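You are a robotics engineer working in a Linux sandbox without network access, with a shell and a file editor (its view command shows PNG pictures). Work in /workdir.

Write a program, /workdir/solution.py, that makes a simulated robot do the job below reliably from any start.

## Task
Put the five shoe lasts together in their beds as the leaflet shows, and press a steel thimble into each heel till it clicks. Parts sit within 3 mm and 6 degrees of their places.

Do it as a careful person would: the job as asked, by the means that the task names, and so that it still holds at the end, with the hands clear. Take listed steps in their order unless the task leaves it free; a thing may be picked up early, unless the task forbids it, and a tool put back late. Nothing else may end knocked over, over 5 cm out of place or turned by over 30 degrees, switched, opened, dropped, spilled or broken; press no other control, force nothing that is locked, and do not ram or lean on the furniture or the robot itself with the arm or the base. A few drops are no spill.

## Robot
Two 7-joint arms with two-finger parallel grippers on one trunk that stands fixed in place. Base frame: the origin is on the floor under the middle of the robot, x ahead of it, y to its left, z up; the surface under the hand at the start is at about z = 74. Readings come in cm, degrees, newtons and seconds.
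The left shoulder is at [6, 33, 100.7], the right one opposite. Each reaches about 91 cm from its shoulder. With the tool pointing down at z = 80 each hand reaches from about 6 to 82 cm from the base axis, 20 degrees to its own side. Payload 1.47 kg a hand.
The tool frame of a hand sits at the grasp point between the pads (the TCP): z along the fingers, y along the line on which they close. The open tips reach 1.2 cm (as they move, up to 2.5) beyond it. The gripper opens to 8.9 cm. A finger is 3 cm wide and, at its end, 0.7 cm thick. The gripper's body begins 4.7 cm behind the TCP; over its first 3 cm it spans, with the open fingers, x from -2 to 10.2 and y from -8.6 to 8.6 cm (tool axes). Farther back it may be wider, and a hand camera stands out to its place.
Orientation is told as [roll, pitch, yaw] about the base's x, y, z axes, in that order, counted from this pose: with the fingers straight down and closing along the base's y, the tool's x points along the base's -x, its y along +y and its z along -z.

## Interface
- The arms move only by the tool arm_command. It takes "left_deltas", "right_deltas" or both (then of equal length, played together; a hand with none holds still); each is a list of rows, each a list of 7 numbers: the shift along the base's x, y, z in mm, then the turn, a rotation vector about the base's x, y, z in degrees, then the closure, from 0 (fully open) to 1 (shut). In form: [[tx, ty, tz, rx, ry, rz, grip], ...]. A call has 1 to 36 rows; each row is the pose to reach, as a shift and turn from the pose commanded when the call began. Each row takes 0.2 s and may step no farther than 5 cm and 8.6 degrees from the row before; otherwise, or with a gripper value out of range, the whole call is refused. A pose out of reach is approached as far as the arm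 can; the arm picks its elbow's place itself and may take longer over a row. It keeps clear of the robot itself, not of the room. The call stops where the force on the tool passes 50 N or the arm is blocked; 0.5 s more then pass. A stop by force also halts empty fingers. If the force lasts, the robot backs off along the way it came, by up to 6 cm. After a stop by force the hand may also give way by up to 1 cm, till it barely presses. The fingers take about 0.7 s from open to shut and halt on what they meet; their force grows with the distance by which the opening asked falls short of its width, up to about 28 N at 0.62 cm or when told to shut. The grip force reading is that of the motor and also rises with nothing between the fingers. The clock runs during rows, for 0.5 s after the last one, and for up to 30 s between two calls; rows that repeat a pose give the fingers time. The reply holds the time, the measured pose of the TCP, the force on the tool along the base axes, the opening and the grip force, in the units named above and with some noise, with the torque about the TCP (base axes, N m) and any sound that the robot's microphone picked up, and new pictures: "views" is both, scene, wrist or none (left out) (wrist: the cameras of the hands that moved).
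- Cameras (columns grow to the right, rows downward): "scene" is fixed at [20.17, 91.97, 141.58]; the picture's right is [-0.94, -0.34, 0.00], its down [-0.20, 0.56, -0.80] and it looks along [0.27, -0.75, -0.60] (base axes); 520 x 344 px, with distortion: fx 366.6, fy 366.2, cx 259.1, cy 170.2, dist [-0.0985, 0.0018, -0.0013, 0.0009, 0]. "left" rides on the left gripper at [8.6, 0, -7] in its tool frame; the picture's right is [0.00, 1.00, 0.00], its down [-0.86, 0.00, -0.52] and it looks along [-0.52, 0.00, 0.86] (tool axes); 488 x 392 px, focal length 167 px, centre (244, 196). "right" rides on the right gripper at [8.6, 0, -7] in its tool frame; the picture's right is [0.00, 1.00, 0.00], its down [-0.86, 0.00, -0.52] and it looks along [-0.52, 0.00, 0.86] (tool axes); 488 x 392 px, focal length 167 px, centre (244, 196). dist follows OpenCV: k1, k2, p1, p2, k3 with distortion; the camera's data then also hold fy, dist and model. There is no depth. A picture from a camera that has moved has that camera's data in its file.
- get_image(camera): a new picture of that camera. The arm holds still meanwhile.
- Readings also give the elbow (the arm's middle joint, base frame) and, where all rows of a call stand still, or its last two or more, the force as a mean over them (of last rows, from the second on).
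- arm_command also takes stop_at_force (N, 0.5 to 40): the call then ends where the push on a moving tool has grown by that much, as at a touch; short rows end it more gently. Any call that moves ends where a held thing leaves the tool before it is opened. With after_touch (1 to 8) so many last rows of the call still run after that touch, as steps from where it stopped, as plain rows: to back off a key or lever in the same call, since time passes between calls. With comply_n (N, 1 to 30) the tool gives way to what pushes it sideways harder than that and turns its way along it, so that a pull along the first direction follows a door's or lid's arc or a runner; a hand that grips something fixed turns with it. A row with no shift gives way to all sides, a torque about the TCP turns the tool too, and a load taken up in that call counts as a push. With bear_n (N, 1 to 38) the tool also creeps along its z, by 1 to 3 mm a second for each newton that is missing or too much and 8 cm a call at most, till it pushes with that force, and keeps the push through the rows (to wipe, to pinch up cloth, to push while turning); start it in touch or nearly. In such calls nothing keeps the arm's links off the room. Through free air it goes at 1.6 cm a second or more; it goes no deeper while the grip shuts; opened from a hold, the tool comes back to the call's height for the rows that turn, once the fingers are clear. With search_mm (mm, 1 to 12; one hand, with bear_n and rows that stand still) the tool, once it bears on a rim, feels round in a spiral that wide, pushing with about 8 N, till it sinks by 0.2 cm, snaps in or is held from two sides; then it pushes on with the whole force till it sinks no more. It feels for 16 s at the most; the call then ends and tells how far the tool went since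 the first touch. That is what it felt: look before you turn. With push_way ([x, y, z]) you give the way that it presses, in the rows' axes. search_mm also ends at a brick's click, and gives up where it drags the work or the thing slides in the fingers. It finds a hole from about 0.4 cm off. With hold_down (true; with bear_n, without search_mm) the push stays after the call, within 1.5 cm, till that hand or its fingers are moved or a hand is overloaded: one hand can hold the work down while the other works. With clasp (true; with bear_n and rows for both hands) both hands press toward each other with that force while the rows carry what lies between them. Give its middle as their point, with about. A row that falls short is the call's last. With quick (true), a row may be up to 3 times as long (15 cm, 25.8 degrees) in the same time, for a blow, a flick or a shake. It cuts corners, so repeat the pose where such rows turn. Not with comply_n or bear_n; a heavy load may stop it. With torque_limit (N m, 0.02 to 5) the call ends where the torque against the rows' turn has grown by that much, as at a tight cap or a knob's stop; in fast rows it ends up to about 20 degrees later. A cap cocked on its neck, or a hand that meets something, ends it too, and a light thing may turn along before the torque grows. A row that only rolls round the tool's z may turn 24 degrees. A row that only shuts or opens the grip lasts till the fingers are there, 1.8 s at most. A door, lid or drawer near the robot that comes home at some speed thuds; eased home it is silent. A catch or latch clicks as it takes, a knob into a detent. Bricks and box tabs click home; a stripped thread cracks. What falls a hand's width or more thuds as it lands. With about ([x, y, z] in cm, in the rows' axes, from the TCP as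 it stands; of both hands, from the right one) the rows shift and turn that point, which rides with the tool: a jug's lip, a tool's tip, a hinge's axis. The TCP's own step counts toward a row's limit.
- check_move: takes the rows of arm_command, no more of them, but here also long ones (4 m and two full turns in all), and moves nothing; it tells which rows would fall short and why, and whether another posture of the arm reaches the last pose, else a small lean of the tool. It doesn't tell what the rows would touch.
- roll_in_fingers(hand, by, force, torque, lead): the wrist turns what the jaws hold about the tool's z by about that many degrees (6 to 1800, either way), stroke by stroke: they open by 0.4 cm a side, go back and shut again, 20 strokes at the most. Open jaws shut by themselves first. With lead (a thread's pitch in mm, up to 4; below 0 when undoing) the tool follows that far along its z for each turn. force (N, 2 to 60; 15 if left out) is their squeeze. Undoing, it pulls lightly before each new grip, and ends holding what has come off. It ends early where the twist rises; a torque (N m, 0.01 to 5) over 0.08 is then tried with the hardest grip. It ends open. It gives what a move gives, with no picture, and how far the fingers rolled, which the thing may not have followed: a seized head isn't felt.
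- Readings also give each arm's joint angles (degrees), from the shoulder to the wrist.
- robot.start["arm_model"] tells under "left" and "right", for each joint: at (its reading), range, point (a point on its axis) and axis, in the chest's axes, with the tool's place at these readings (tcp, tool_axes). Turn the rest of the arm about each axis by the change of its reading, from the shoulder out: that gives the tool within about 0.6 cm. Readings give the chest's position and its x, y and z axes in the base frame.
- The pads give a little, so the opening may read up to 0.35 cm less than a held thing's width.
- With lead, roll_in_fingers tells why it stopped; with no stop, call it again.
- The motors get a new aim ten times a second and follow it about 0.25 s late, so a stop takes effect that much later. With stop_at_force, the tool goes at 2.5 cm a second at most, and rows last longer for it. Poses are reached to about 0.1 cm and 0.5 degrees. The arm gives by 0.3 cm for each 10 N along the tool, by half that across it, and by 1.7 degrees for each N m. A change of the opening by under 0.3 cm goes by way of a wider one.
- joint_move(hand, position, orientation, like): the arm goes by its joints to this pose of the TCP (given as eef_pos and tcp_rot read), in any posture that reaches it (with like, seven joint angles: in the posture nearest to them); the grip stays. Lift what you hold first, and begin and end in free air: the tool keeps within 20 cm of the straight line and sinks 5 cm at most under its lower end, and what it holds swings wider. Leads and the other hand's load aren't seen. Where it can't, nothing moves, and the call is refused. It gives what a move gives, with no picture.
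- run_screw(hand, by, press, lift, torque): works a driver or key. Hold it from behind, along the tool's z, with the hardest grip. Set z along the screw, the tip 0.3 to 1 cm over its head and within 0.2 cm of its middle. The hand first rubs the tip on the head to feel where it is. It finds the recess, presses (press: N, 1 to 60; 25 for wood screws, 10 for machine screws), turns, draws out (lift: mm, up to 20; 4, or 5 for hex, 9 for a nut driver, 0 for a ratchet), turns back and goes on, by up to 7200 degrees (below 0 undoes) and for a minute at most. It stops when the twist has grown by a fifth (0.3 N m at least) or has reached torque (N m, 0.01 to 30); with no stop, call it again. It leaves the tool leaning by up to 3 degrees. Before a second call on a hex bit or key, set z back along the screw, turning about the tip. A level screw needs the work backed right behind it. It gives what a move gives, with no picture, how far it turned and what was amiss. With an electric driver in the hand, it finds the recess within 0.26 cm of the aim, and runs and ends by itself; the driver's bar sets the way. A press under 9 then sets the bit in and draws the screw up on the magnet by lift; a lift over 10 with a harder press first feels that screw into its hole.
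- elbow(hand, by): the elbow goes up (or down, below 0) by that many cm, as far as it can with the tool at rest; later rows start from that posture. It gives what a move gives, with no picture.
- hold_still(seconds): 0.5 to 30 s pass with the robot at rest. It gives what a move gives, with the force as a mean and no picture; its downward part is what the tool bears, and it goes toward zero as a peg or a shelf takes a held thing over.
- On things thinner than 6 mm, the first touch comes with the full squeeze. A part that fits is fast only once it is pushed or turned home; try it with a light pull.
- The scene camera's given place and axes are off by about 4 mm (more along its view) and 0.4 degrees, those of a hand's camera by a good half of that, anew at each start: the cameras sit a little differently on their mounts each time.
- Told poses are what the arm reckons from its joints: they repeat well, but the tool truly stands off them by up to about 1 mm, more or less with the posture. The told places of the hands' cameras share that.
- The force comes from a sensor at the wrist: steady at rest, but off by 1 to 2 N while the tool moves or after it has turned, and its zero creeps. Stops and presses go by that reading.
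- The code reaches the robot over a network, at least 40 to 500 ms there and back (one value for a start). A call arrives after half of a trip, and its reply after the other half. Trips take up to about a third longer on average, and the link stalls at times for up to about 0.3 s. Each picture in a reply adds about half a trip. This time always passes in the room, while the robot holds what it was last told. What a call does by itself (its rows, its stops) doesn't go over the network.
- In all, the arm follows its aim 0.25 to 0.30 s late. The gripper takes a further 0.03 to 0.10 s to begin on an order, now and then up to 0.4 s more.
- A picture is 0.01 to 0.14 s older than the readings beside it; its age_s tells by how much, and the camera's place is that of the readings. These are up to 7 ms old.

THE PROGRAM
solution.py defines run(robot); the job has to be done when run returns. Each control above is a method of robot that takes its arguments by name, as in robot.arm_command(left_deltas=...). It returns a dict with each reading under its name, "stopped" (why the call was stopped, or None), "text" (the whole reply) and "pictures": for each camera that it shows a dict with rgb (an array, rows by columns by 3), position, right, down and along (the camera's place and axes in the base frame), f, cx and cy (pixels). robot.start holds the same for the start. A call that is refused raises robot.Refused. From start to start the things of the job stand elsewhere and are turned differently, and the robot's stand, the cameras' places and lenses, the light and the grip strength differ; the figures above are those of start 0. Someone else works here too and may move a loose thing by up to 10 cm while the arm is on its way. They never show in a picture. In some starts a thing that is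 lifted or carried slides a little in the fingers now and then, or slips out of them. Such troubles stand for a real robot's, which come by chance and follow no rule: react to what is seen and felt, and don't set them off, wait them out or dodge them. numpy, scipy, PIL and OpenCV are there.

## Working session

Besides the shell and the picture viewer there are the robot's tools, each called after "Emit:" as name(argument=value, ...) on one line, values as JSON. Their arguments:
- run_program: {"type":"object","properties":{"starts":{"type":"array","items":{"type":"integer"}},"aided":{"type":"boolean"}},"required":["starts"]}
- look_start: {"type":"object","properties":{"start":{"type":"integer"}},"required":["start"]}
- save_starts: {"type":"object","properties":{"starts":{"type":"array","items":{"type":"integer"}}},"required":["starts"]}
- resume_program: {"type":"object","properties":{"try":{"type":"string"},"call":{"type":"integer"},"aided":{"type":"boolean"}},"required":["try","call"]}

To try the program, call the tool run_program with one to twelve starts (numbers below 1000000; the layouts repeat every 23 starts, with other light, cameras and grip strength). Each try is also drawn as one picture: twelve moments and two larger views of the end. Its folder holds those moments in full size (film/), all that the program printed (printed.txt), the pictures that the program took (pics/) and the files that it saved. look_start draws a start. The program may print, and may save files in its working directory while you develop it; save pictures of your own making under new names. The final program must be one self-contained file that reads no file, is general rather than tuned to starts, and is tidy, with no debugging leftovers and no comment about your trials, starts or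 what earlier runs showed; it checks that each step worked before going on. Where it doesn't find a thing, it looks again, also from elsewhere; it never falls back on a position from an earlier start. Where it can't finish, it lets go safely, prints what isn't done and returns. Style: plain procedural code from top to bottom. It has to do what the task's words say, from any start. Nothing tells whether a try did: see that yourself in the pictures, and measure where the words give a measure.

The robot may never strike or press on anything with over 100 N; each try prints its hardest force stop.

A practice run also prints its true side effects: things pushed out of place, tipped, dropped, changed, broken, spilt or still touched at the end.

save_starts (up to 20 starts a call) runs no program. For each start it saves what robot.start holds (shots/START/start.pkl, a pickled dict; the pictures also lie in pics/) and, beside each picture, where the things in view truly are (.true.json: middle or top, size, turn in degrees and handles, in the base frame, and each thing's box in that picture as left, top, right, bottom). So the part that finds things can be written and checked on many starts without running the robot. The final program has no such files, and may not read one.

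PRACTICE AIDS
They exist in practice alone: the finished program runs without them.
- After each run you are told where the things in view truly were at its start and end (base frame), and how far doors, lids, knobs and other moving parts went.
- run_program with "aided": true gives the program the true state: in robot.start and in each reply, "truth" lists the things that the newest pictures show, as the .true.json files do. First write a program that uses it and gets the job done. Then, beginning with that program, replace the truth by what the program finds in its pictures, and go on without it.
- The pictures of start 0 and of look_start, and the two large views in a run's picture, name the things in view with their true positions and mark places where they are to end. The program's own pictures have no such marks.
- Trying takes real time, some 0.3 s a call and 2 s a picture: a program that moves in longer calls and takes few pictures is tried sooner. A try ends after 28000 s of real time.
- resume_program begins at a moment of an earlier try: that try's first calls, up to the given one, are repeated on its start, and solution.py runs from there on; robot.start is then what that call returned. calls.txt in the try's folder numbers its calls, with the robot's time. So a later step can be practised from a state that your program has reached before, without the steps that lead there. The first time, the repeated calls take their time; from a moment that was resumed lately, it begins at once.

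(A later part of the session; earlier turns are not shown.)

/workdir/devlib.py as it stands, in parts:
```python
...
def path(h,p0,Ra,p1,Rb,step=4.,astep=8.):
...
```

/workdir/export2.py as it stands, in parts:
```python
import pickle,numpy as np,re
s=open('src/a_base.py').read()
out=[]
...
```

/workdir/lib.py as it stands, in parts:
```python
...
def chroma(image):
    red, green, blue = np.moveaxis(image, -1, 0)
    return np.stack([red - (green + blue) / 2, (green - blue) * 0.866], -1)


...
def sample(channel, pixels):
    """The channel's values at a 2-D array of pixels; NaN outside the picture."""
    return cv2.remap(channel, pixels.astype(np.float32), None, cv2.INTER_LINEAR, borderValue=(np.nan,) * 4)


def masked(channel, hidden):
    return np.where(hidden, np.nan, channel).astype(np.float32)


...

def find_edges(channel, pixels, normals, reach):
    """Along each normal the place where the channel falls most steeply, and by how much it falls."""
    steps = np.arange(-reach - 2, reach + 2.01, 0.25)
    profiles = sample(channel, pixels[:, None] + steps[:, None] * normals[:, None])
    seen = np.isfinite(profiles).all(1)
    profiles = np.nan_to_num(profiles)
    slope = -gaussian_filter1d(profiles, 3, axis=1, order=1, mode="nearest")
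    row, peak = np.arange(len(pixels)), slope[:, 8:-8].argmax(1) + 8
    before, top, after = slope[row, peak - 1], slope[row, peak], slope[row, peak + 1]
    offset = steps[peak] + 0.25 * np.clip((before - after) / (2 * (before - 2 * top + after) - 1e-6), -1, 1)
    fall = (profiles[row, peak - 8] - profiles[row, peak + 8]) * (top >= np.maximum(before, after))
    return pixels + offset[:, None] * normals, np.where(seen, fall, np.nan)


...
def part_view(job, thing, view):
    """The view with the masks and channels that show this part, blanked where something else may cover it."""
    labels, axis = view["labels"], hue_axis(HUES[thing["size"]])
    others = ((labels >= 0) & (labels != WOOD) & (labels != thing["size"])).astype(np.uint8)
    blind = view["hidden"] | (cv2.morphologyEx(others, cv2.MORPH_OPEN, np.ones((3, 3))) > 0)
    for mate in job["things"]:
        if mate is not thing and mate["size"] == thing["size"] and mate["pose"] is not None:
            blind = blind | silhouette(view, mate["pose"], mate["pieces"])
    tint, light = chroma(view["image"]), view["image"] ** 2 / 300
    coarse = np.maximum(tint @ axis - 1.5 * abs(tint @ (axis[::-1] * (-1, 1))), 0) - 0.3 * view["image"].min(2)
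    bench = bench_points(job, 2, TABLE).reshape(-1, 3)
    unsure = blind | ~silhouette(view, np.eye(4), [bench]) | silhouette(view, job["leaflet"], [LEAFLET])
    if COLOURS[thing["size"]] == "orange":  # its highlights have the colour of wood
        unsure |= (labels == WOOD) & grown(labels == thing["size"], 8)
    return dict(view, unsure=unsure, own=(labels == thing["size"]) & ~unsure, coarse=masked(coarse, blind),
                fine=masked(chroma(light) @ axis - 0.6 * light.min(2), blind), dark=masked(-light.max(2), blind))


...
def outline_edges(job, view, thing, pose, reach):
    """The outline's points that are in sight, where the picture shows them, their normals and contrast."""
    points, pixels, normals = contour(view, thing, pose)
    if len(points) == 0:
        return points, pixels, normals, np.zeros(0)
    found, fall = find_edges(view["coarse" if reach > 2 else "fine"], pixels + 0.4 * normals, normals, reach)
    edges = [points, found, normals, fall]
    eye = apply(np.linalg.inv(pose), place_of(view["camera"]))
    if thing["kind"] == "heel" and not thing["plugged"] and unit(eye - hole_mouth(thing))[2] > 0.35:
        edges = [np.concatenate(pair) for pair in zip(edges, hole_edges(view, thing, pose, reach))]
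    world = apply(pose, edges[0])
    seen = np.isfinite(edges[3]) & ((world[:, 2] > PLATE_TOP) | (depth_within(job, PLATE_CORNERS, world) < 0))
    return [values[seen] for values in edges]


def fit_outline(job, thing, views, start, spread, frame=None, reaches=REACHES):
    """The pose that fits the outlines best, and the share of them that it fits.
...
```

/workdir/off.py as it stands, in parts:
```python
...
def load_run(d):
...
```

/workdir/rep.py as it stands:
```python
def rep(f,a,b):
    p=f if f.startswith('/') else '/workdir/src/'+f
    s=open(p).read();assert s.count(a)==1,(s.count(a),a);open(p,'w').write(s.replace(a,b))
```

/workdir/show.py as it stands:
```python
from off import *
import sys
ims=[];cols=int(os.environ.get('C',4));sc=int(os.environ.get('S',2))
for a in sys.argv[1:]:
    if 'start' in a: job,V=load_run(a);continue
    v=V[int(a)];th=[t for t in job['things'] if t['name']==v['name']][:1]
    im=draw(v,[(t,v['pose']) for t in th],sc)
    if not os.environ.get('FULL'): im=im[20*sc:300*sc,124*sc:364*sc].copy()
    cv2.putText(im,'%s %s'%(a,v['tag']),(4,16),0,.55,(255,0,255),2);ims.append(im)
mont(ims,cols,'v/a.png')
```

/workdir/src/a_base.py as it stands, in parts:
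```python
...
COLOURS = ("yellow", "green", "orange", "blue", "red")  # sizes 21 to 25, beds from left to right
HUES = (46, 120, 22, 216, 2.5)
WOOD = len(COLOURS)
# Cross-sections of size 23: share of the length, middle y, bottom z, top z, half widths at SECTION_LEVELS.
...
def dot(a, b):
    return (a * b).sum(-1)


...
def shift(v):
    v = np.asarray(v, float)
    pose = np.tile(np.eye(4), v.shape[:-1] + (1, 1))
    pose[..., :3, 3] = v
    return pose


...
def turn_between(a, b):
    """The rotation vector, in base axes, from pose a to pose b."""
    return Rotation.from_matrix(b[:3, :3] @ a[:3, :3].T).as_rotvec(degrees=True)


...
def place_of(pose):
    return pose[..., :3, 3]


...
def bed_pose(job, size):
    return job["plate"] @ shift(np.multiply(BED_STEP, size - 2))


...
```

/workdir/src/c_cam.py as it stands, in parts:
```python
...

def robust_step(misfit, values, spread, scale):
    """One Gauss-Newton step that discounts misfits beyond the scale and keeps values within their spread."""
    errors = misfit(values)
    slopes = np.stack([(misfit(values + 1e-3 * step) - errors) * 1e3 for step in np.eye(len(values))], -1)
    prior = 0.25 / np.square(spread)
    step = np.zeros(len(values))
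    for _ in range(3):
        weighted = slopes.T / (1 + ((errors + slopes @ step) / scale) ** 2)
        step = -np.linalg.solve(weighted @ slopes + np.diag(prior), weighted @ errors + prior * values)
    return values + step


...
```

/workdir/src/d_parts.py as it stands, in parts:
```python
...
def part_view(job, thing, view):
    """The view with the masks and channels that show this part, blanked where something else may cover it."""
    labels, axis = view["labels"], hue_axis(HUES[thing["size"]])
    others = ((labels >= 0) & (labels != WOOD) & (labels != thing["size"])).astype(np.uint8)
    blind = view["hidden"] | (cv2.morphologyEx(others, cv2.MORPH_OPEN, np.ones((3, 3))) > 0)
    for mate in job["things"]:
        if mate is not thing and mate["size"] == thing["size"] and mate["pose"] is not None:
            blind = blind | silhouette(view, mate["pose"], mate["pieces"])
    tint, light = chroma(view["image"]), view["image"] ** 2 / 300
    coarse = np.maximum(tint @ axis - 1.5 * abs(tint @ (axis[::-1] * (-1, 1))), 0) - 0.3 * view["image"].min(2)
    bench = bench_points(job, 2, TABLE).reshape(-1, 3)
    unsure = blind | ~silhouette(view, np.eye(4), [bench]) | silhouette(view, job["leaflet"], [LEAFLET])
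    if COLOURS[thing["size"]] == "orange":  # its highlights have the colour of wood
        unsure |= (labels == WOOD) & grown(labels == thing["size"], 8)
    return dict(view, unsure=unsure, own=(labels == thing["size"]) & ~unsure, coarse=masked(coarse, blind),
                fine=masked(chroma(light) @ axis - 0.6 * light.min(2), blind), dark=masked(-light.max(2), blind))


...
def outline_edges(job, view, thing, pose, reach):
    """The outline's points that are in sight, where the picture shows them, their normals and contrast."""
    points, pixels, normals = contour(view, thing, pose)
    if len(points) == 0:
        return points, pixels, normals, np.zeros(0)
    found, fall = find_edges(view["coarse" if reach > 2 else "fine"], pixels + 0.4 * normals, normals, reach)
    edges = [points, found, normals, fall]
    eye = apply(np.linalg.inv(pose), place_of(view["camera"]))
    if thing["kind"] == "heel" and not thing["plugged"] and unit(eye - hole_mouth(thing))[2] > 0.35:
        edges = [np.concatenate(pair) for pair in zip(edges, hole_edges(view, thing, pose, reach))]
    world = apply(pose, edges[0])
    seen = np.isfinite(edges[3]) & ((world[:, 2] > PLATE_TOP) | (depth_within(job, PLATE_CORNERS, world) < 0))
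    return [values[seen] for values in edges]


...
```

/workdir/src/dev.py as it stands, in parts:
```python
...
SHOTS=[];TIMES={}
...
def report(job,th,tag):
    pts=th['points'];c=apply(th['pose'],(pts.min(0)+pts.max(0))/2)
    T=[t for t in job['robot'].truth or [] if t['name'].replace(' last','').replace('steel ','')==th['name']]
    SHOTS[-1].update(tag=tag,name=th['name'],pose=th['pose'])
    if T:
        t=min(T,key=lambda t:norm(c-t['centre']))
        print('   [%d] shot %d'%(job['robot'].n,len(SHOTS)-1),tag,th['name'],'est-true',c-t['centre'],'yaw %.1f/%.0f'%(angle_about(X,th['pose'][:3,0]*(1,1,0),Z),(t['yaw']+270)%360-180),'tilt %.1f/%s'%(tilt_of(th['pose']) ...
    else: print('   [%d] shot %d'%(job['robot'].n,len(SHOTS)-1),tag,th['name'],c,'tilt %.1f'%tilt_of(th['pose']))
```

```bash
cd /workdir && cut -c1-170 runs/011_start1[03]/printed.txt | grep -v '^  *File\|^ *$\|~~\|\^\^'
```

```text
True
plan orange forepart {'cost': 22.77, 'hand': 'left', 'opening': 5.7, 'width': 4.5, 'square': 'True', 'direct': 'True'} [ 0.17  0.02 -0.98] [0.98 0.12 0.17]
check orange forepart 1.0 [0.07 0.08 0.  ]
   [57] shot 24 hover orange forepart est-true [ 0.22  0.01 -0.02] yaw 6.6/7 tilt 0.0/0 [60.8, 52.9, 76.7]
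gap 4.48 4.48
hold 0.8 [-0.05 -0.18 -0.08] [-0.06  0.38  0.32] 4.48
   [62] shot 26 held orange forepart est-true [0.11 0.05 0.01] yaw 6.4/6 tilt 0.4/0 [60.8, 53.0, 78.2]
hold 0.7 [ 0.02 -0.01  0.04] [ 0.09 -0.34 -0.04] 4.48
   [65] shot 27 held orange forepart est-true [ 0.05 -0.04 -0.04] yaw 0.3/0 tilt 0.5/1 [61.8, 3.1, 84.9]
plate [0.01 0.02 0.  ] 165
hold 0.82 [-0.04 -0.   -0.03] [ 0.19 -0.03  0.2 ] 4.48
   [67] shot 28 held orange forepart est-true [ 0.05 -0.1  -0.06] yaw -0.4/0 tilt 0.6/0 [61.6, 2.9, 79.2]
hold 0.8 [ 0. -0. -0.] [-0.2   0.41 -0.27] 4.48
   [69] shot 29 held orange forepart est-true [ 0.01 -0.   -0.01] yaw 0.4/0 tilt 0.4/0 [61.8, 3.0, 79.1]
  [70] stop: stopped in row 12 (left hand): the force on the tool changed by as much as was asked; the 
lead [0. 0. 0.] [-0.01  0.01  0.03] [0.6, -0.5, 0.2]
hold 0.71 [-0.01 -0.   -0.04] [0.61 0.32 0.27] 4.48
   [71] shot 30 held orange forepart est-true [ 0.05 -0.04  0.09] yaw 0.2/0 tilt 0.7/0 [61.7, 3.0, 77.9]
plate [0.02 0.03 0.01] 177
seat orange forepart 0.89 [0.2  0.04 0.18] [-0.28 -1.15 -0.4 ]
   [74] shot 31 put orange forepart est-true [ 0.25 -0.06  0.  ] yaw -0.7/0 tilt 0.0/0 [61.7, 3.0, 77.9]
plan green forepart {'cost': 4.69, 'hand': 'left', 'opening': 8.36, 'width': 5.16, 'square': 'True', 'direct': 'True'} [-0. -0. -1.] [ 0.9  -0.43  0.  ]
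check green forepart 0.98 [0.02 0.03 0.  ]
   [77] shot 32 hover green forepart est-true [ 0.15  0.01 -0.02] yaw -25.5/-26 tilt 0.0/0 [49.6, 29.2, 76.7]
gap 5.24 5.24
hold 0.72 [-0.02 -0.02  0.03] [-0.18  0.62 -0.05] 5.24
   [82] shot 34 held green forepart est-true [ 0.09  0.04 -0.09] yaw -25.3/-26 tilt 0.6/0 [49.6, 29.2, 78.2]
hold 0.69 [ 0.01 -0.01  0.06] [-0.   -0.42 -1.69] 5.17
   [85] shot 35 held green forepart est-true [ 0.05 -0.06 -0.01] yaw 1.7/2 tilt 0.5/1 [61.3, 10.4, 84.9]
plate [-0.01  0.01 -0.01] 133
hold 0.54 [ 0.49 -0.01 -0.07] [-1.6   1.24 -1.21] 5.17
   [87] shot 36 held green forepart est-true [ 0.48 -0.05  0.02] yaw 1.4/0 tilt 1.7/0 [61.3, 10.4, 79.1]
hold 0.49 [0.54 0.02 0.13] [-0.94 -2.91  0.13] 5.17
   [89] shot 37 held green forepart est-true [ 1.12 -0.03 -0.11] yaw 0.1/-1 tilt 2.9/2 [60.7, 10.4, 79.0]
hold 0.53 [ 0.44 -0.02  0.21] [ 1.09 -5.58  0.41] 5.17
   [91] shot 38 held green forepart est-true [ 1.68 -0.14 -0.39] yaw 0.1/-1 tilt 5.7/3 [60.2, 10.4, 79.2]
hold 0.49 [0.49 0.01 0.32] [-1.17 -7.52 -0.59] 5.17
   [93] shot 39 held green forepart est-true [ 2.33 -0.04 -0.6 ] yaw 0.7/-1 tilt 7.6/7 [59.6, 10.4, 79.3]
  [94] stop: stopped in row 10 (left hand): the force on the tool changed by as much as was asked; the 
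lead [0. 0. 0.] [ 0.18 -0.09  0.62] [1.0, -0.2, 0.6]
hold 0.6 [-0.02 -0.05 -0.35] [1.63 7.39 0.29] 5.17
   [95] shot 40 held green forepart est-true [ 2.18 -0.08 -0.18] yaw 0.5/0 tilt 0.5/7 [59.4, 10.4, 78.6]
hold 0.48 [ 0.54 -0.02  0.4 ] [ -1.27 -10.37  -1.55] 5.17
   [98] shot 41 held green forepart est-true [ 2.92 -0.08 -0.66] yaw 1.5/-1 tilt 10.4/7 [59.1, 10.4, 79.3]
hold 0.41 [ 0.04 -0.01  0.15] [-1.28 -2.74 -2.41] 5.17
   [100] shot 42 held green forepart est-true [ 2.99 -0.08 -0.08] yaw 0.3/-2 tilt 0.3/18 [58.3, 10.3, 79.3]
staging 6.84 [[ 0.   -1.    0.   56.11]
 [ 1.    0.    0.   41.8 ]
 [ 0.    0.    1.   74.  ]
 [ 0.    0.    0.    1.  ]]
hold 0.28 [-1.22  0.23 -0.11] [ -0.42 -28.13   1.75] 5.17
   [104] shot 43 held green forepart est-true [ 0.19  2.94 -0.07] yaw 90.0/88 tilt 0.2/18 [55.9, 42.8, 79.3]
  [106] stop: stopped in row 9 (left hand): the force on the tool changed by as much as was asked; the c
check green forepart 0.99 [-0.47 -2.28 -0.  ]
   [109] shot 44 staged green forepart est-true [ 0.05  0.03 -0.01] yaw 85.6/86 tilt 0.0/0 [55.9, 43.4, 76.7]
plan green forepart {'cost': 4.69, 'hand': 'left', 'opening': 8.36, 'width': 5.16, 'square': 'True', 'direct': 'True'} [-0.  0. -1.] [0.08 1.   0.  ]
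check green forepart 0.99 [0.02 0.04 0.  ]
   [112] shot 45 hover green forepart est-true [ 0.05  0.07 -0.01] yaw 85.7/86 tilt 0.0/0 [55.9, 43.4, 76.7]
gap 5.24 5.24
hold 0.83 [-0.08 -0.06  0.08] [-0.01 -0.23 -0.32] 5.24
   [117] shot 47 held green forepart est-true [ 0.08  0.01 -0.1 ] yaw 86.1/86 tilt 0.2/0 [55.8, 43.4, 78.2]
hold 0.69 [ 0.02 -0.01 -0.04] [0.41 0.85 0.13] 5.24
   [120] shot 48 held green forepart est-true [ 0.09 -0.09 -0.03] yaw 0.0/0 tilt 0.8/0 [61.2, 10.5, 85.0]
plate [ 0.    0.01 -0.02] 135
hold 0.6 [-0.1   0.01  0.09] [-0.44 -2.28 -0.11] 5.24
   [122] shot 49 held green forepart est-true [ 0.04 -0.05 -0.18] yaw 0.1/0 tilt 2.1/0 [61.2, 10.3, 79.1]
hold 0.64 [-0.   -0.   -0.02] [0.35 0.92 0.09] 5.24
   [124] shot 50 held green forepart est-true [-0.07 -0.07 -0.09] yaw 0.1/0 tilt 0.9/2 [61.3, 10.4, 79.2]
  [125] stop: stopped in row 12 (left hand): the force on the tool changed by as much as was asked; the 
lead [0. 0. 0.] [-0.    0.01 -0.04] [0.0, -0.1, -0.9]
hold 0.66 [ 0.32 -0.01 -0.32] [-0.82  7.25 -0.69] 5.24
   [126] shot 51 held green forepart est-true [ 0.15 -0.03  0.3 ] yaw 0.8/0 tilt 8.1/1 [61.3, 10.4, 78.0]
plate [0. 0. 0.] 124
seat green forepart 0.85 [0.34 0.01 0.18] [ 0.23 -1.28  0.35]
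{'joint_move': (22, 39), 'arm_command': (56, 95), 'get_image': (51, 40)}
Traceback (most recent call last):
TypeError: 'NoneType' object is not subscriptable
True
plan orange forepart {'cost': 0.0, 'hand': 'left', 'opening': 8.5, 'width': 5.3, 'square': 'True', 'direct': 'True'} [-0.  0. -1.] [-0.16 -0.99  0.  ]
check orange forepart 1.0 [-0.   -0.03  0.01]
   [57] shot 24 hover orange forepart est-true [ 0.1  -0.08  0.  ] yaw -98.9/-99 tilt 0.0/0 [51.1, 31.8, 76.7]
gap 5.41 5.41
hold 0.86 [-0.   -0.05  0.02] [ 0.13  0.49 -0.15] 5.41
   [62] shot 26 held orange forepart est-true [ 0.1  -0.07 -0.04] yaw -98.8/-99 tilt 0.5/0 [51.1, 31.8, 78.3]
  [64] stop: stopped (left hand): the held thing left the tool; the commanded pose is now the measured 
LOST orange forepart [51.62 32.23 81.51]
plan orange forepart {'cost': 0.23, 'hand': 'left', 'opening': 8.5, 'width': 5.3, 'square': 'True', 'direct': 'True'} [-0.  0. -1.] [-0.36 -0.93  0.  ]
check orange forepart 0.98 [ 0.02 -0.01  0.01]
   [74] shot 30 hover orange forepart est-true [ 0.17 -0.1  -0.01] yaw -111.3/-111 tilt 0.0/0 [51.3, 31.6, 76.7]
gap 5.41 5.41
hold 0.84 [ 0.03 -0.07 -0.01] [-0.17  0.2  -0.61] 5.41
   [79] shot 32 held orange forepart est-true [ 0.12 -0.1  -0.  ] yaw -110.7/-111 tilt 0.2/0 [51.4, 31.6, 78.2]
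hold 0.68 [ 0.   -0.01  0.01] [0.49 0.32 0.32] 5.41
   [82] shot 33 held orange forepart est-true [ 0.03 -0.08 -0.1 ] yaw -0.4/0 tilt 0.5/0 [61.7, -2.0, 85.0]
plate [ 0.01  0.03 -0.02] 169
hold 0.79 [-0.01  0.   -0.01] [-0.13 -0.06 -0.12] 5.41
   [84] shot 34 held orange forepart est-true [-0.   -0.02 -0.05] yaw 0.2/0 tilt 0.2/1 [61.7, -2.0, 79.1]
  [85] stop: stopped in row 13 (left hand): the force on the tool changed by as much as was asked; the 
lead [0. 0. 0.] [ 0.06 -0.03  0.01] [0.3, -0.1, 0.1]
hold 0.67 [0.   0.   0.02] [ 0.27 -0.01 -0.05] 5.41
   [86] shot 35 held orange forepart est-true [-0.03 -0.05 -0.04] yaw 0.2/0 tilt 0.3/0 [61.8, -2.0, 77.9]
plate [ 0.01  0.02 -0.01] 156
seat orange forepart 0.93 [ 0.26 -0.    0.23] [ 0.49 -1.45  0.48]
{'joint_move': (17, 30), 'arm_command': (37, 61), 'get_image': (35, 30)}
Traceback (most recent call last):
TypeError: 'NoneType' object is not subscriptable
```

```bash
cd /workdir && C=4 S=2 python show.py 011_start10 31 35 36 37 49 51 30 28
```

```text
(no output)
```

View /workdir/v/a.png

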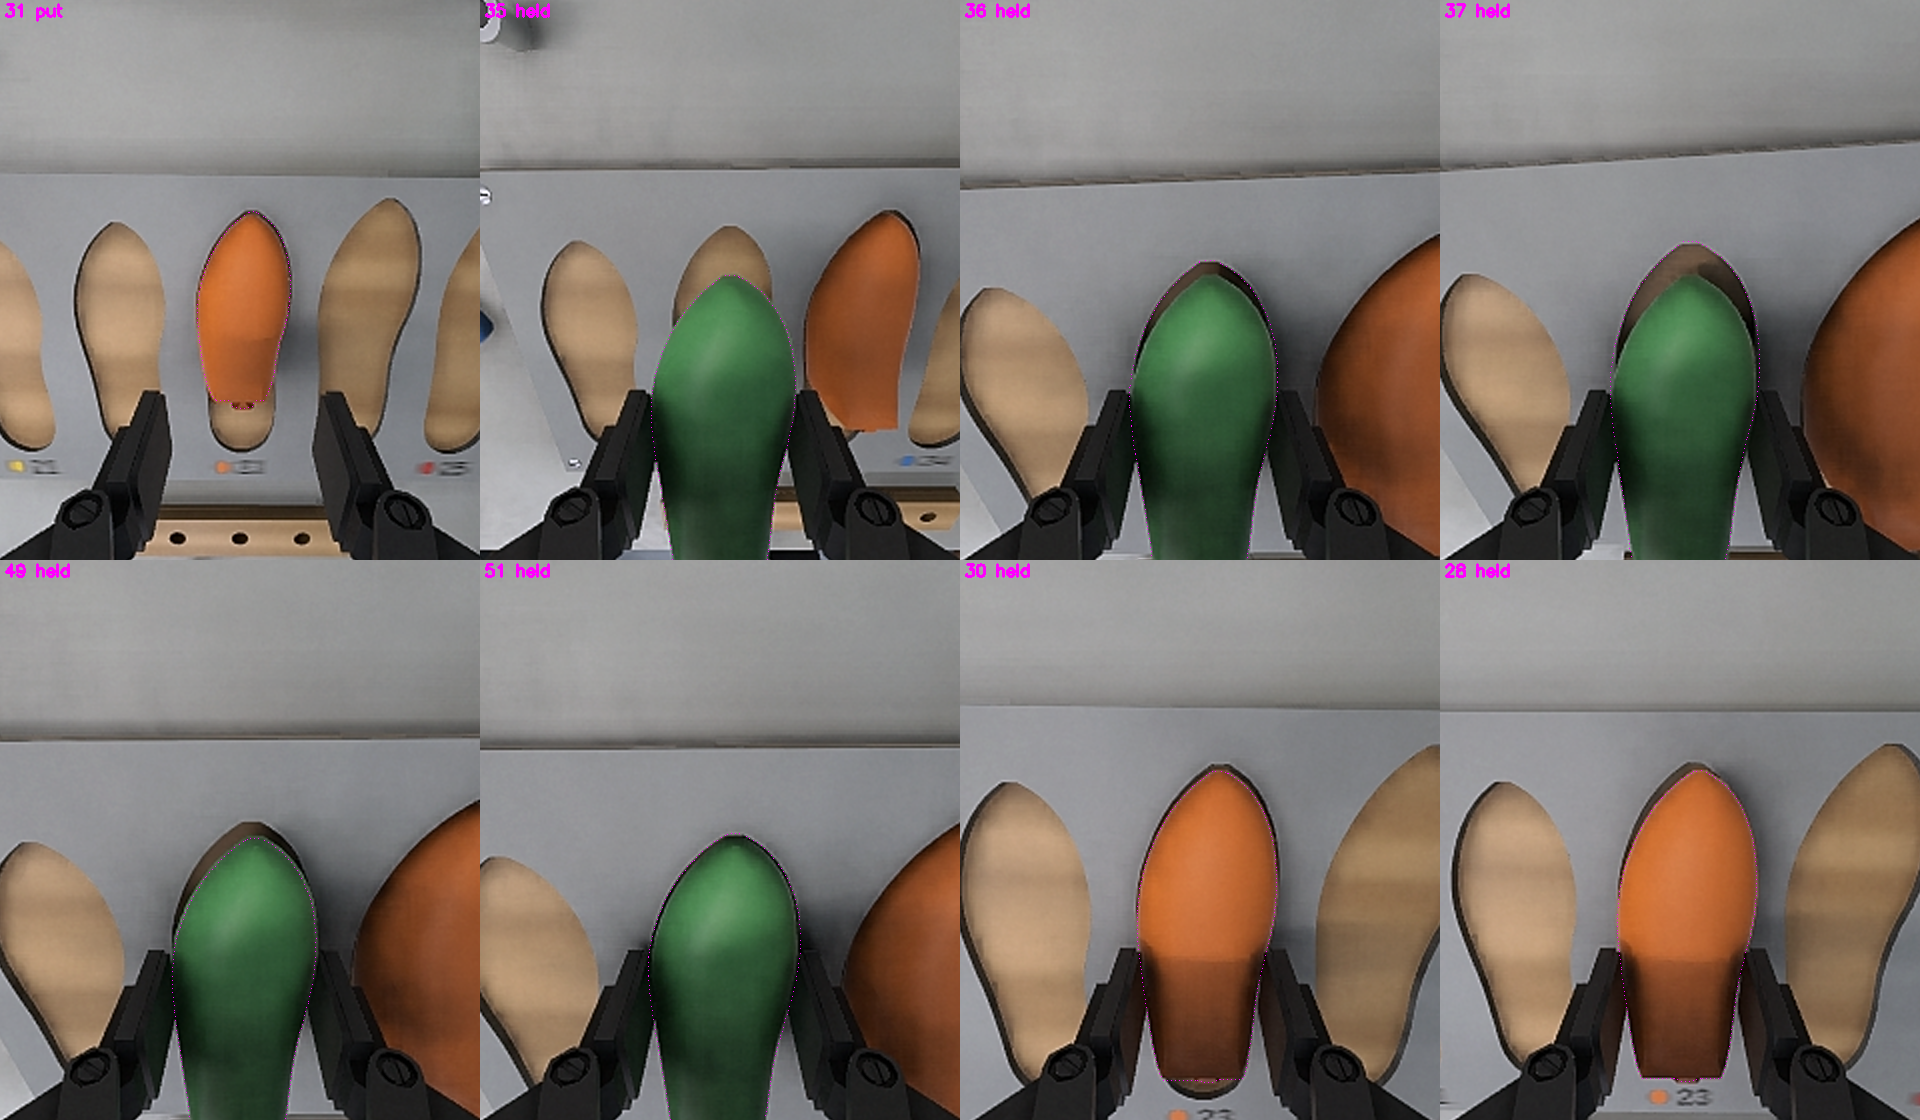

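```bash
cd /workdir && python - <<'EOF'
import sys;sys.path.insert(0,'/workdir')
from rep import rep
rep('c_cam.py','''def find_edges(channel, pixels, normals, reach):
    """Along each normal the place where the channel falls most steeply, and by how much it falls."""
    steps = np.arange(-reach - 2, reach + 2.01, 0.25)
    profiles = sample(channel, pixels[:, None] + steps[:, None] * normals[:, None])
''','''def find_edges(channel, pixels, normals, reach, mixes=None):
    """Along each normal the place where the channel (or a mix of colours) falls most steeply, and by how much."""
    steps = np.arange(-reach - 2, reach + 2.01, 0.25)
    profiles = sample(channel, pixels[:, None] + steps[:, None] * normals[:, None])
    if mixes is not None:
        profiles = dot(profiles, mixes[:, None])
''')
rep('d_parts.py','''    coarse = np.maximum(tint @ axis - 1.5 * abs(tint @ (axis[::-1] * (-1, 1))), 0) - 0.3 * view["image"].min(2)
''','''    pale = PALENESS[thing["size"]] * view["image"].min(2)
    colour = np.maximum(tint @ axis - P_[0] * abs(tint @ (axis[::-1] * (-1, 1))) - pale, 0)
''')
rep('d_parts.py','''coarse=masked(coarse, blind),
                fine=masked(chroma(light) @ axis - 0.6 * light.min(2), blind), dark''','''colour=masked(colour, blind),
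                light=masked(light, blind[..., None]), dark''')
rep('d_parts.py','''    found, fall = find_edges(view["coarse" if reach > 2 else "fine"], pixels + 0.4 * normals, normals, reach)
''','''    found, fall = find_edges(view["colour"], pixels, normals, reach)
    if reach <= 2:
        inside, outside = sample(view["light"], np.array([found - P_[1] * normals, found + P_[2] * normals]))
        mixes = inside - outside - P_[3] * (inside - outside).mean(1, keepdims=True)
        sharp, step = find_edges(view["light"], found + P_[4] * normals, normals, P_[5], mixes)
        found = np.where(step[:, None] > 0, sharp, found)
''')
rep('a_base.py','WOOD = len(COLOURS)','PALENESS = (0.5, 0.05, 0.6, 0.1, 0.25)  # the saturation under which a pixel is not of that colour\nP_ = [1.5, 1.2, 1.8, 0.5, 0.3, 1]\nWOOD = len(COLOURS)')
rep('dev.py',"    pts=th['points'];c=","    if th['pose'] is None: print('   shot',len(SHOTS)-1,tag,th['name'],'lost');return\n    pts=th['points'];c=")
EOF
cat > t7.py <<'EOF'
from off import *
import lib,sys
C=[]
for d in ['009_start%d'%s for s in (10,13,17,7)]:
    job,V=load_run(d);job['leaflet']=job['plate']@shift((25,0,-1.2))
    for th in job['things'][:10]:
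        A=[v for v in V if v['name']==th['name'] and v['tag'] in('A','A0')]
        BC=[v for v in V if v['name']==th['name'] and v['tag'] in('B','C')]
        if len(BC)<2 or abs(BC[0]['gap']-BC[1]['gap'])>.3: continue
        C.append((job,th,A,BC))
H=[];S=[]
for d,sets,seats in(('011_start10',((2,26,(27,28,29,30)),(1,35,(36,37)),(1,47,(48,49,50))),((2,31),(1,52))),('011_start13',((2,32,(33,34,35)),),((2,36),))):
    job,V=load_run(d);job['leaflet']=job['plate']@shift((25,0,-1.2))
    for i,r,ns in sets:
        g=np.linalg.inv(V[r]['tool'])@V[r]['pose']
        H+=[(job,job['things'][i],V[n],V[n]['tool']@g) for n in ns]
    S+=[(job,job['things'][i],V[n]) for i,n in seats]
def one(job,th,v,st):
    pose,q=fit_outline(job,th,[part_view(job,th,dict(v,hidden=v['palm']))],st,(.5,.1,.5,2,6,3),v['tool']@shift(1.5*Z))
    e=np.linalg.inv(st)@pose;return [q,*place_of(e),*turn_between(np.eye(4),e)]
for k in eval(sys.argv[1]):
  lib.P_[:]=k;R={}
  for job,th,A,BC in C:
        P,q0=fit_outline(job,th,[part_view(job,th,v) for v in A],A[0]['pose'],(.3,.3,.1,.2,.2,3))
        g0=np.linalg.inv(BC[0]['tool'])@P
        R.setdefault(th['kind']+'+-'[int(g0[0,0]<0)],[]).append([q0]+one(job,th,A[-1],P)+one(job,th,BC[1],BC[1]['tool']@g0))
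  print(k)
  for n,r in R.items(): r=np.array(r);print('%-10s'%n,np.sqrt((r**2).mean(0)),r[:,[0,1,8]].min(0))
  r=np.array([one(*h) for h in H]);print('plate',np.sqrt((r**2).mean(0)),r[:,0].min())
  for job,th,v in S:
    g=bed_pose(job,th['size']);p,q=fit_outline(job,th,[part_view(job,th,v)],g,(.3,.3,.1,1,1,3));print('   %.2f'%q,place_of(p)-place_of(g),turn_between(g,p),end='')
  print()
EOF
(OMP_NUM_THREADS=1 python t7.py "[[1.5,1.2,1.8,.5,.3,1],[1,1.2,1.8,.5,.3,1],[1,1.2,1.8,0,.3,1]]" > h.txt 2>&1 &  sleep 1; OMP_NUM_THREADS=1 python t7.py "[[1,1.2,1.8,.85,.3,1],[1,1.2,2,.85,.5,1.25],[1,1.2,1.8,1,.3,1]]" > f.txt 2>&1; wait); cat h.txt f.txt
```

```text
[1.5, 1.2, 1.8, 0.5, 0.3, 1]
forepart+  [0.92 0.87 0.05 0.03 0.12 0.6  1.28 0.24 0.74 0.05 0.05 0.17 1.03 1.73 0.46] [0.83 0.71 0.6 ]
forepart-  [0.83 0.81 0.02 0.01 0.05 0.46 0.48 0.39 0.79 0.03 0.05 0.04 0.62 0.43 0.44] [0.59 0.65 0.65]
heel-      [0.75 0.65 0.17 0.09 0.31 0.98 2.2  1.16 0.64 0.15 0.15 0.27 0.49 2.18 1.77] [0.43 0.46 0.45]
heel+      [0.76 0.76 0.06 0.04 0.14 0.22 1.07 0.62 0.69 0.06 0.05 0.13 0.38 1.41 0.61] [0.53 0.48 0.45]
plate [0.69 0.5  0.08 0.25 0.86 2.19 0.77] 0.5617977528089888
   0.91 [ 0.01  0.12 -0.06] [ 0.64  0.35 -0.33]   0.83 [ 0.   -0.03 -0.23] [ 0.01 -1.16  1.75]   0.76 [-0.27 -0.02 -0.25] [-0.13 -0.64  1.18]
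[1, 1.2, 1.8, 0.5, 0.3, 1]
forepart+  [0.92 0.88 0.05 0.03 0.11 0.49 1.19 0.22 0.75 0.05 0.05 0.14 0.85 1.47 0.44] [0.84 0.7  0.6 ]
forepart-  [0.84 0.82 0.02 0.01 0.04 0.36 0.28 0.3  0.8  0.02 0.05 0.04 0.63 0.39 0.45] [0.62 0.65 0.69]
heel-      [0.77 0.71 0.19 0.1  0.21 0.96 2.58 1.17 0.65 0.14 0.15 0.27 0.46 2.21 1.63] [0.46 0.48 0.5 ]
heel+      [0.78 0.77 0.06 0.04 0.13 0.26 0.96 0.55 0.71 0.05 0.05 0.1  0.39 1.42 0.55] [0.55 0.52 0.43]
plate [0.73 0.52 0.09 0.24 0.97 2.11 1.02] 0.5806451612903226
   0.93 [-0.    0.12 -0.06] [ 0.5   0.46 -0.41]   0.83 [ 0.06 -0.03 -0.15] [-0.16 -1.13  0.75]   0.75 [-0.11  0.02 -0.15] [ 0.18 -1.   -0.13]
[1, 1.2, 1.8, 0, 0.3, 1]
forepart+  [0.92 0.87 0.05 0.03 0.11 0.56 1.23 0.22 0.74 0.05 0.05 0.11 0.9  1.26 0.51] [0.83 0.69 0.59]
forepart-  [0.85 0.82 0.03 0.01 0.05 0.42 0.33 0.24 0.8  0.02 0.05 0.05 0.58 0.4  0.46] [0.63 0.66 0.72]
heel-      [0.76 0.7  0.18 0.1  0.21 0.94 2.53 1.13 0.65 0.14 0.14 0.26 0.4  2.27 1.58] [0.44 0.49 0.49]
heel+      [0.77 0.77 0.06 0.04 0.13 0.33 0.9  0.66 0.7  0.04 0.05 0.08 0.34 1.03 0.39] [0.56 0.53 0.47]
plate [0.73 0.42 0.11 0.24 1.12 2.05 1.32] 0.5967741935483871
   0.98 [ 0.02  0.14 -0.1 ] [ 0.86 -0.06 -0.59]   0.78 [ 0.04 -0.04 -0.21] [-0.17 -1.37  1.59]   0.77 [-0.27 -0.01 -0.27] [-0.09 -0.77  1.25]
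[1, 1.2, 1.8, 0.85, 0.3, 1]
forepart+  [0.92 0.89 0.05 0.04 0.12 0.47 1.37 0.32 0.75 0.05 0.03 0.15 0.74 1.9  0.31] [0.83 0.7  0.61]
forepart-  [0.83 0.82 0.03 0.02 0.05 0.5  0.49 0.36 0.8  0.04 0.05 0.03 0.72 0.4  0.46] [0.62 0.66 0.63]
heel-      [0.77 0.7  0.18 0.11 0.24 0.97 2.84 1.37 0.67 0.15 0.16 0.31 0.5  2.64 1.87] [0.47 0.47 0.51]
heel+      [0.78 0.78 0.06 0.05 0.13 0.48 1.12 0.49 0.71 0.05 0.04 0.11 0.34 1.58 0.59] [0.55 0.51 0.44]
plate [0.73 0.4  0.09 0.23 0.87 2.08 1.13] 0.5591397849462365
   0.93 [0.01 0.08 0.04] [ 0.22  0.96 -0.01]   0.88 [ 0.16 -0.03 -0.05] [-0.46 -1.27  0.91]   0.73 [-0.1   0.06 -0.21] [ 0.49 -1.53 -0.7 ]
[1, 1.2, 2, 0.85, 0.5, 1.25]
forepart+  [0.94 0.91 0.06 0.03 0.07 0.38 1.49 0.17 0.8  0.05 0.02 0.07 0.45 1.34 0.32] [0.89 0.76 0.74]
forepart-  [0.88 0.86 0.03 0.01 0.05 0.35 0.22 0.12 0.81 0.04 0.05 0.05 0.33 0.33 0.34] [0.67 0.72 0.66]
heel-      [0.8  0.7  0.15 0.11 0.14 0.5  2.18 1.24 0.66 0.11 0.18 0.41 0.56 3.57 1.91] [0.5  0.33 0.43]
heel+      [0.81 0.79 0.06 0.06 0.14 0.73 0.94 0.13 0.73 0.05 0.04 0.05 0.29 0.7  0.35] [0.63 0.45 0.49]
plate [0.77 0.42 0.11 0.21 0.88 2.14 1.26] 0.5645161290322581
   0.98 [0.02 0.05 0.11] [-0.06  1.34  0.32]   0.91 [ 0.36 -0.02  0.07] [-0.25 -1.92  0.75]   0.88 [ 0.03 -0.05  0.01] [-0.54 -0.58  0.6 ]
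[1, 1.2, 1.8, 1, 0.3, 1]
forepart+  [0.78 0.81 0.13 0.07 0.4  1.33 4.76 0.58 0.73 0.1  0.04 0.29 0.75 3.34 0.37] [0.66 0.72 0.6 ]
forepart-  [0.78 0.77 0.06 0.02 0.1  0.62 0.87 0.3  0.79 0.05 0.04 0.09 0.63 0.66 0.57] [0.62 0.62 0.68]
heel-      [0.72 0.65 0.16 0.09 0.33 1.03 2.84 1.27 0.66 0.14 0.16 0.37 0.49 3.04 1.91] [0.45 0.52 0.48]
heel+      [0.73 0.69 0.1  0.05 0.18 0.52 1.84 0.51 0.65 0.05 0.06 0.12 0.45 1.57 0.79] [0.53 0.5  0.46]
plate [0.72 0.43 0.08 0.33 0.85 3.17 0.78] 0.5444444444444444
   0.91 [0.01 0.08 0.03] [ 0.19  0.69 -0.12]   0.95 [ 0.12 -0.03 -0.  ] [-0.26 -0.28  0.48]   0.76 [-0.05  0.08 -0.2 ] [ 0.57 -1.9  -0.8 ]
```

```bash
cd /workdir && python - <<'EOF'
import sys;sys.path.insert(0,'/workdir')
from rep import rep
s=open('src/c_cam.py').read()
a=s.index('def find_edges(');b=s.index('def robust_step')
s=s[:a]+'''def find_edges(channel, pixels, normals, reach, brightness=None):
    """Along each normal the place where the channel falls most steeply, and by how much it falls.

    A change of brightness, which is sharper than one of colour, counts where it goes with the fall."""
    steps = np.arange(-reach - 2, reach + 2.01, 0.25)
    lines = pixels[:, None] + steps[:, None] * normals[:, None]
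    profiles = sample(channel, lines)
    seen = np.isfinite(profiles).all(1)
    profiles = np.nan_to_num(profiles)
    slope = -gaussian_filter1d(profiles, 3, axis=1, order=1, mode="nearest")
    if brightness is not None:
        change = gaussian_filter1d(np.nan_to_num(sample(brightness, lines)), 3, axis=1, order=1, mode="nearest")
        slope = np.maximum(slope, 0) ** P_[1] * (np.maximum(slope, 0) + P_[0] * abs(change)) ** (1 - P_[1])
    row, peak = np.arange(len(pixels)), slope[:, 8:-8].argmax(1) + 8
    before, top, after = slope[row, peak - 1], slope[row, peak], slope[row, peak + 1]
    offset = steps[peak] + 0.25 * np.clip((before - after) / (2 * (before - 2 * top + after) - 1e-6), -1, 1)
    fall = (profiles[row, peak - 8] - profiles[row, peak + 8]) * (top >= np.maximum(before, after))
    return pixels + offset[:, None] * normals, np.where(seen, fall, np.nan)


'''+s[b:]
open('src/c_cam.py','w').write(s)
s=open('src/d_parts.py').read()
a=s.index('    found, fall = find_edges(view["colour"]');b=s.index('    edges = [points, found')
s=s[:a]+'''    found, fall = find_edges(view["colour"], pixels + 0.4 * normals, normals, reach, view["pale"])
    if reach <= 2 and P_[3]:
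        found, fall = find_edges(view["fine"], pixels + 0.4 * normals, normals, reach, view["finepale"])
        fall = fall * 2
'''+s[b:]
a=s.index('    pale = PALENESS');b=s.index('    bench = bench_points')
s=s[:a]+'''    colour = np.maximum(tint @ axis - P_[2] * abs(tint @ (axis[::-1] * (-1, 1))), 0)
'''+s[b:]
s=s.replace('light=masked(light, blind[..., None]),','pale=view["image"].min(2), fine=masked(np.maximum(chroma(light) @ axis, -3), blind), finepale=light.min(2),')
open('src/d_parts.py','w').write(s)
rep('/workdir/t7.py',"(1,35,(36,37))","(1,34,(35,36,37))")
rep('/workdir/t7.py',"r[:,0].min())","r[:,0].min(),r[:,1])")
EOF
(OMP_NUM_THREADS=1 python t7.py "[[1,.5,1,0],[1,.25,1,0],[0,.5,1,0]]" > h.txt 2>&1 &  sleep 1; OMP_NUM_THREADS=1 python t7.py "[[1,.5,1,1],[1,.25,1,1],[0,.5,1,1]]" > f.txt 2>&1; wait); cat h.txt f.txt
```

```text
[1, 0.5, 1, 0]
forepart+  [0.95 0.97 0.03 0.02 0.05 0.24 0.81 0.11 0.88 0.04 0.05 0.09 0.73 1.1  0.43] [0.89 0.89 0.74]
forepart-  [0.95 0.97 0.03 0.01 0.03 0.19 0.12 0.06 0.92 0.03 0.05 0.03 0.45 0.15 0.4 ] [0.84 0.94 0.84]
heel+      [0.91 0.9  0.03 0.02 0.03 0.28 0.91 0.21 0.87 0.03 0.04 0.06 0.3  1.36 0.36] [0.86 0.81 0.74]
heel-      [0.9  0.86 0.02 0.03 0.08 0.09 0.65 0.33 0.8  0.05 0.14 0.08 0.36 0.91 1.25] [0.83 0.68 0.59]
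plate [0.8  0.11 0.07 0.15 0.75 1.89 0.91] 0.6788321167883211 [-0.01 -0.02 -0.03  0.04 -0.01  0.08  0.07  0.04  0.13  0.11 -0.03  0.03  0.33]
   0.96 [0.27 0.1  0.01] [ 0.14 -2.13 -0.35]   0.89 [ 0.18 -0.   -0.15] [-0.15 -1.75  1.48]   0.78 [0.28 0.06 0.09] [ 1.08 -2.01  0.04]
[1, 0.25, 1, 0]
forepart+  [0.95 0.96 0.05 0.02 0.05 0.2  1.12 0.09 0.87 0.05 0.05 0.06 0.64 0.84 0.43] [0.91 0.91 0.81]
forepart-  [0.95 0.96 0.03 0.01 0.03 0.13 0.1  0.03 0.91 0.03 0.05 0.03 0.51 0.18 0.39] [0.84 0.94 0.84]
heel+      [0.9  0.9  0.02 0.02 0.03 0.29 0.75 0.24 0.88 0.02 0.05 0.06 0.29 1.25 0.36] [0.84 0.79 0.71]
heel-      [0.89 0.85 0.02 0.03 0.06 0.13 0.53 0.23 0.78 0.05 0.13 0.07 0.37 0.82 1.14] [0.83 0.66 0.58]
plate [0.78 0.18 0.08 0.12 1.05 1.83 1.09] 0.6894736842105263 [-0.01 -0.02  0.01  0.15 -0.01  0.09  0.08  0.02  0.15  0.12 -0.04  0.43  0.38]
   0.92 [0.29 0.07 0.06] [-0.08 -2.12 -0.13]   0.85 [ 0.33  0.06 -0.03] [ 0.69 -1.86  0.1 ]   0.69 [0.29 0.1  0.09] [ 1.6  -1.92 -0.15]
[0, 0.5, 1, 0]
forepart+  [0.93 0.95 0.03 0.05 0.12 0.59 1.68 0.29 0.84 0.04 0.04 0.16 0.84 1.74 0.39] [0.81 0.72 0.7 ]
forepart-  [0.95 0.97 0.03 0.01 0.04 0.31 0.23 0.11 0.92 0.03 0.04 0.03 0.32 0.14 0.41] [0.84 0.92 0.85]
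heel-      [0.89 0.85 0.02 0.07 0.15 0.36 1.28 0.71 0.78 0.04 0.12 0.12 0.21 1.1  1.23] [0.84 0.73 0.57]
heel+      [0.89 0.88 0.04 0.01 0.03 0.3  1.14 0.3  0.82 0.03 0.04 0.07 0.36 1.53 0.46] [0.81 0.77 0.64]
plate [0.82 0.03 0.05 0.22 0.69 2.03 0.88] 0.6885245901639344 [-0.   -0.01 -0.   -0.01  0.01 -0.   -0.02  0.05  0.02  0.01 -0.02 -0.03  0.08]
   0.95 [0.04 0.06 0.  ] [-0.08  0.11  0.29]   1.00 [-0.07  0.02 -0.37] [-0.02 -1.29  0.7 ]   0.94 [ 0.07 -0.05 -0.04] [-0.09 -1.82  1.19]
[1, 0.5, 1, 1]
forepart+  [0.96 0.98 0.03 0.01 0.05 0.18 0.61 0.12 0.76 0.03 0.02 0.07 0.38 0.75 0.14] [0.95 0.95 0.66]
forepart-  [0.94 0.95 0.04 0.01 0.04 0.25 0.09 0.06 0.93 0.04 0.05 0.04 0.24 0.19 0.33] [0.84 0.83 0.88]
heel-      [0.91 0.87 0.07 0.05 0.04 0.17 0.48 0.83 0.85 0.06 0.09 0.03 0.29 0.75 0.71] [0.83 0.65 0.66]
heel+      [0.91 0.88 0.02 0.01 0.01 0.22 0.49 0.22 0.81 0.03 0.04 0.02 0.28 0.58 0.37] [0.87 0.79 0.65]
plate [0.73 0.08 0.05 0.05 0.38 0.98 0.86] 0.6506024096385542 [ 0.01 -0.   -0.    0.    0.03  0.09  0.08  0.07  0.14  0.13  0.04  0.08  0.09]
   0.84 [0.1  0.05 0.16] [-0.23  0.64  0.07]   0.96 [ 0.32 -0.02  0.1 ] [ 0.07 -1.37  0.52]   0.93 [ 0.22 -0.05  0.16] [-0.12 -0.59  0.76]
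[1, 0.25, 1, 1]
forepart+  [0.96 0.98 0.03 0.01 0.04 0.14 0.72 0.1  0.75 0.02 0.03 0.08 0.56 0.59 0.24] [0.94 0.93 0.66]
forepart-  [0.94 0.94 0.03 0.01 0.03 0.24 0.1  0.06 0.94 0.04 0.05 0.03 0.2  0.17 0.34] [0.83 0.8  0.88]
heel-      [0.92 0.87 0.06 0.06 0.04 0.16 0.48 0.88 0.85 0.06 0.09 0.03 0.28 0.72 0.82] [0.86 0.67 0.68]
heel+      [0.92 0.88 0.02 0.01 0.01 0.17 0.21 0.16 0.83 0.02 0.04 0.02 0.27 0.36 0.35] [0.88 0.77 0.66]
plate [0.7  0.13 0.08 0.03 1.01 1.05 1.13] 0.5760869565217391 [ 0.01 -0.   -0.    0.01  0.01  0.09  0.09  0.06  0.16  0.13  0.03  0.39  0.1 ]
   0.90 [0.24 0.06 0.17] [-0.29 -0.66 -0.24]   0.88 [ 0.37 -0.01  0.08] [ 0.05 -2.    0.41]   0.93 [ 0.31 -0.05  0.2 ] [-0.03 -1.23  0.8 ]
[0, 0.5, 1, 1]
forepart+  [0.84 0.9  0.08 0.01 0.09 0.39 1.11 0.16 0.73 0.08 0.05 0.08 0.8  1.13 0.25] [0.77 0.84 0.67]
forepart-  [0.9  0.91 0.07 0.02 0.04 0.23 0.11 0.08 0.92 0.05 0.06 0.04 0.41 0.16 0.29] [0.8  0.76 0.88]
heel-      [0.88 0.84 0.08 0.06 0.07 0.16 0.96 0.7  0.84 0.06 0.1  0.03 0.34 0.66 0.96] [0.77 0.56 0.66]
heel+      [0.86 0.8  0.04 0.02 0.07 0.52 1.07 0.65 0.78 0.04 0.04 0.03 0.27 0.95 0.46] [0.8  0.72 0.62]
plate [0.72 0.07 0.04 0.12 0.36 1.14 0.76] 0.6230366492146597 [ 0.01 -0.01 -0.01 -0.    0.09  0.06  0.05  0.13  0.09  0.09  0.06  0.06  0.06]
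   0.88 [-0.01  0.06  0.11] [0.29 1.   0.21]   0.98 [ 0.15 -0.05  0.08] [-0.26  0.26  0.76]   0.94 [ 0.05 -0.04  0.08] [0.01 0.18 0.59]
```

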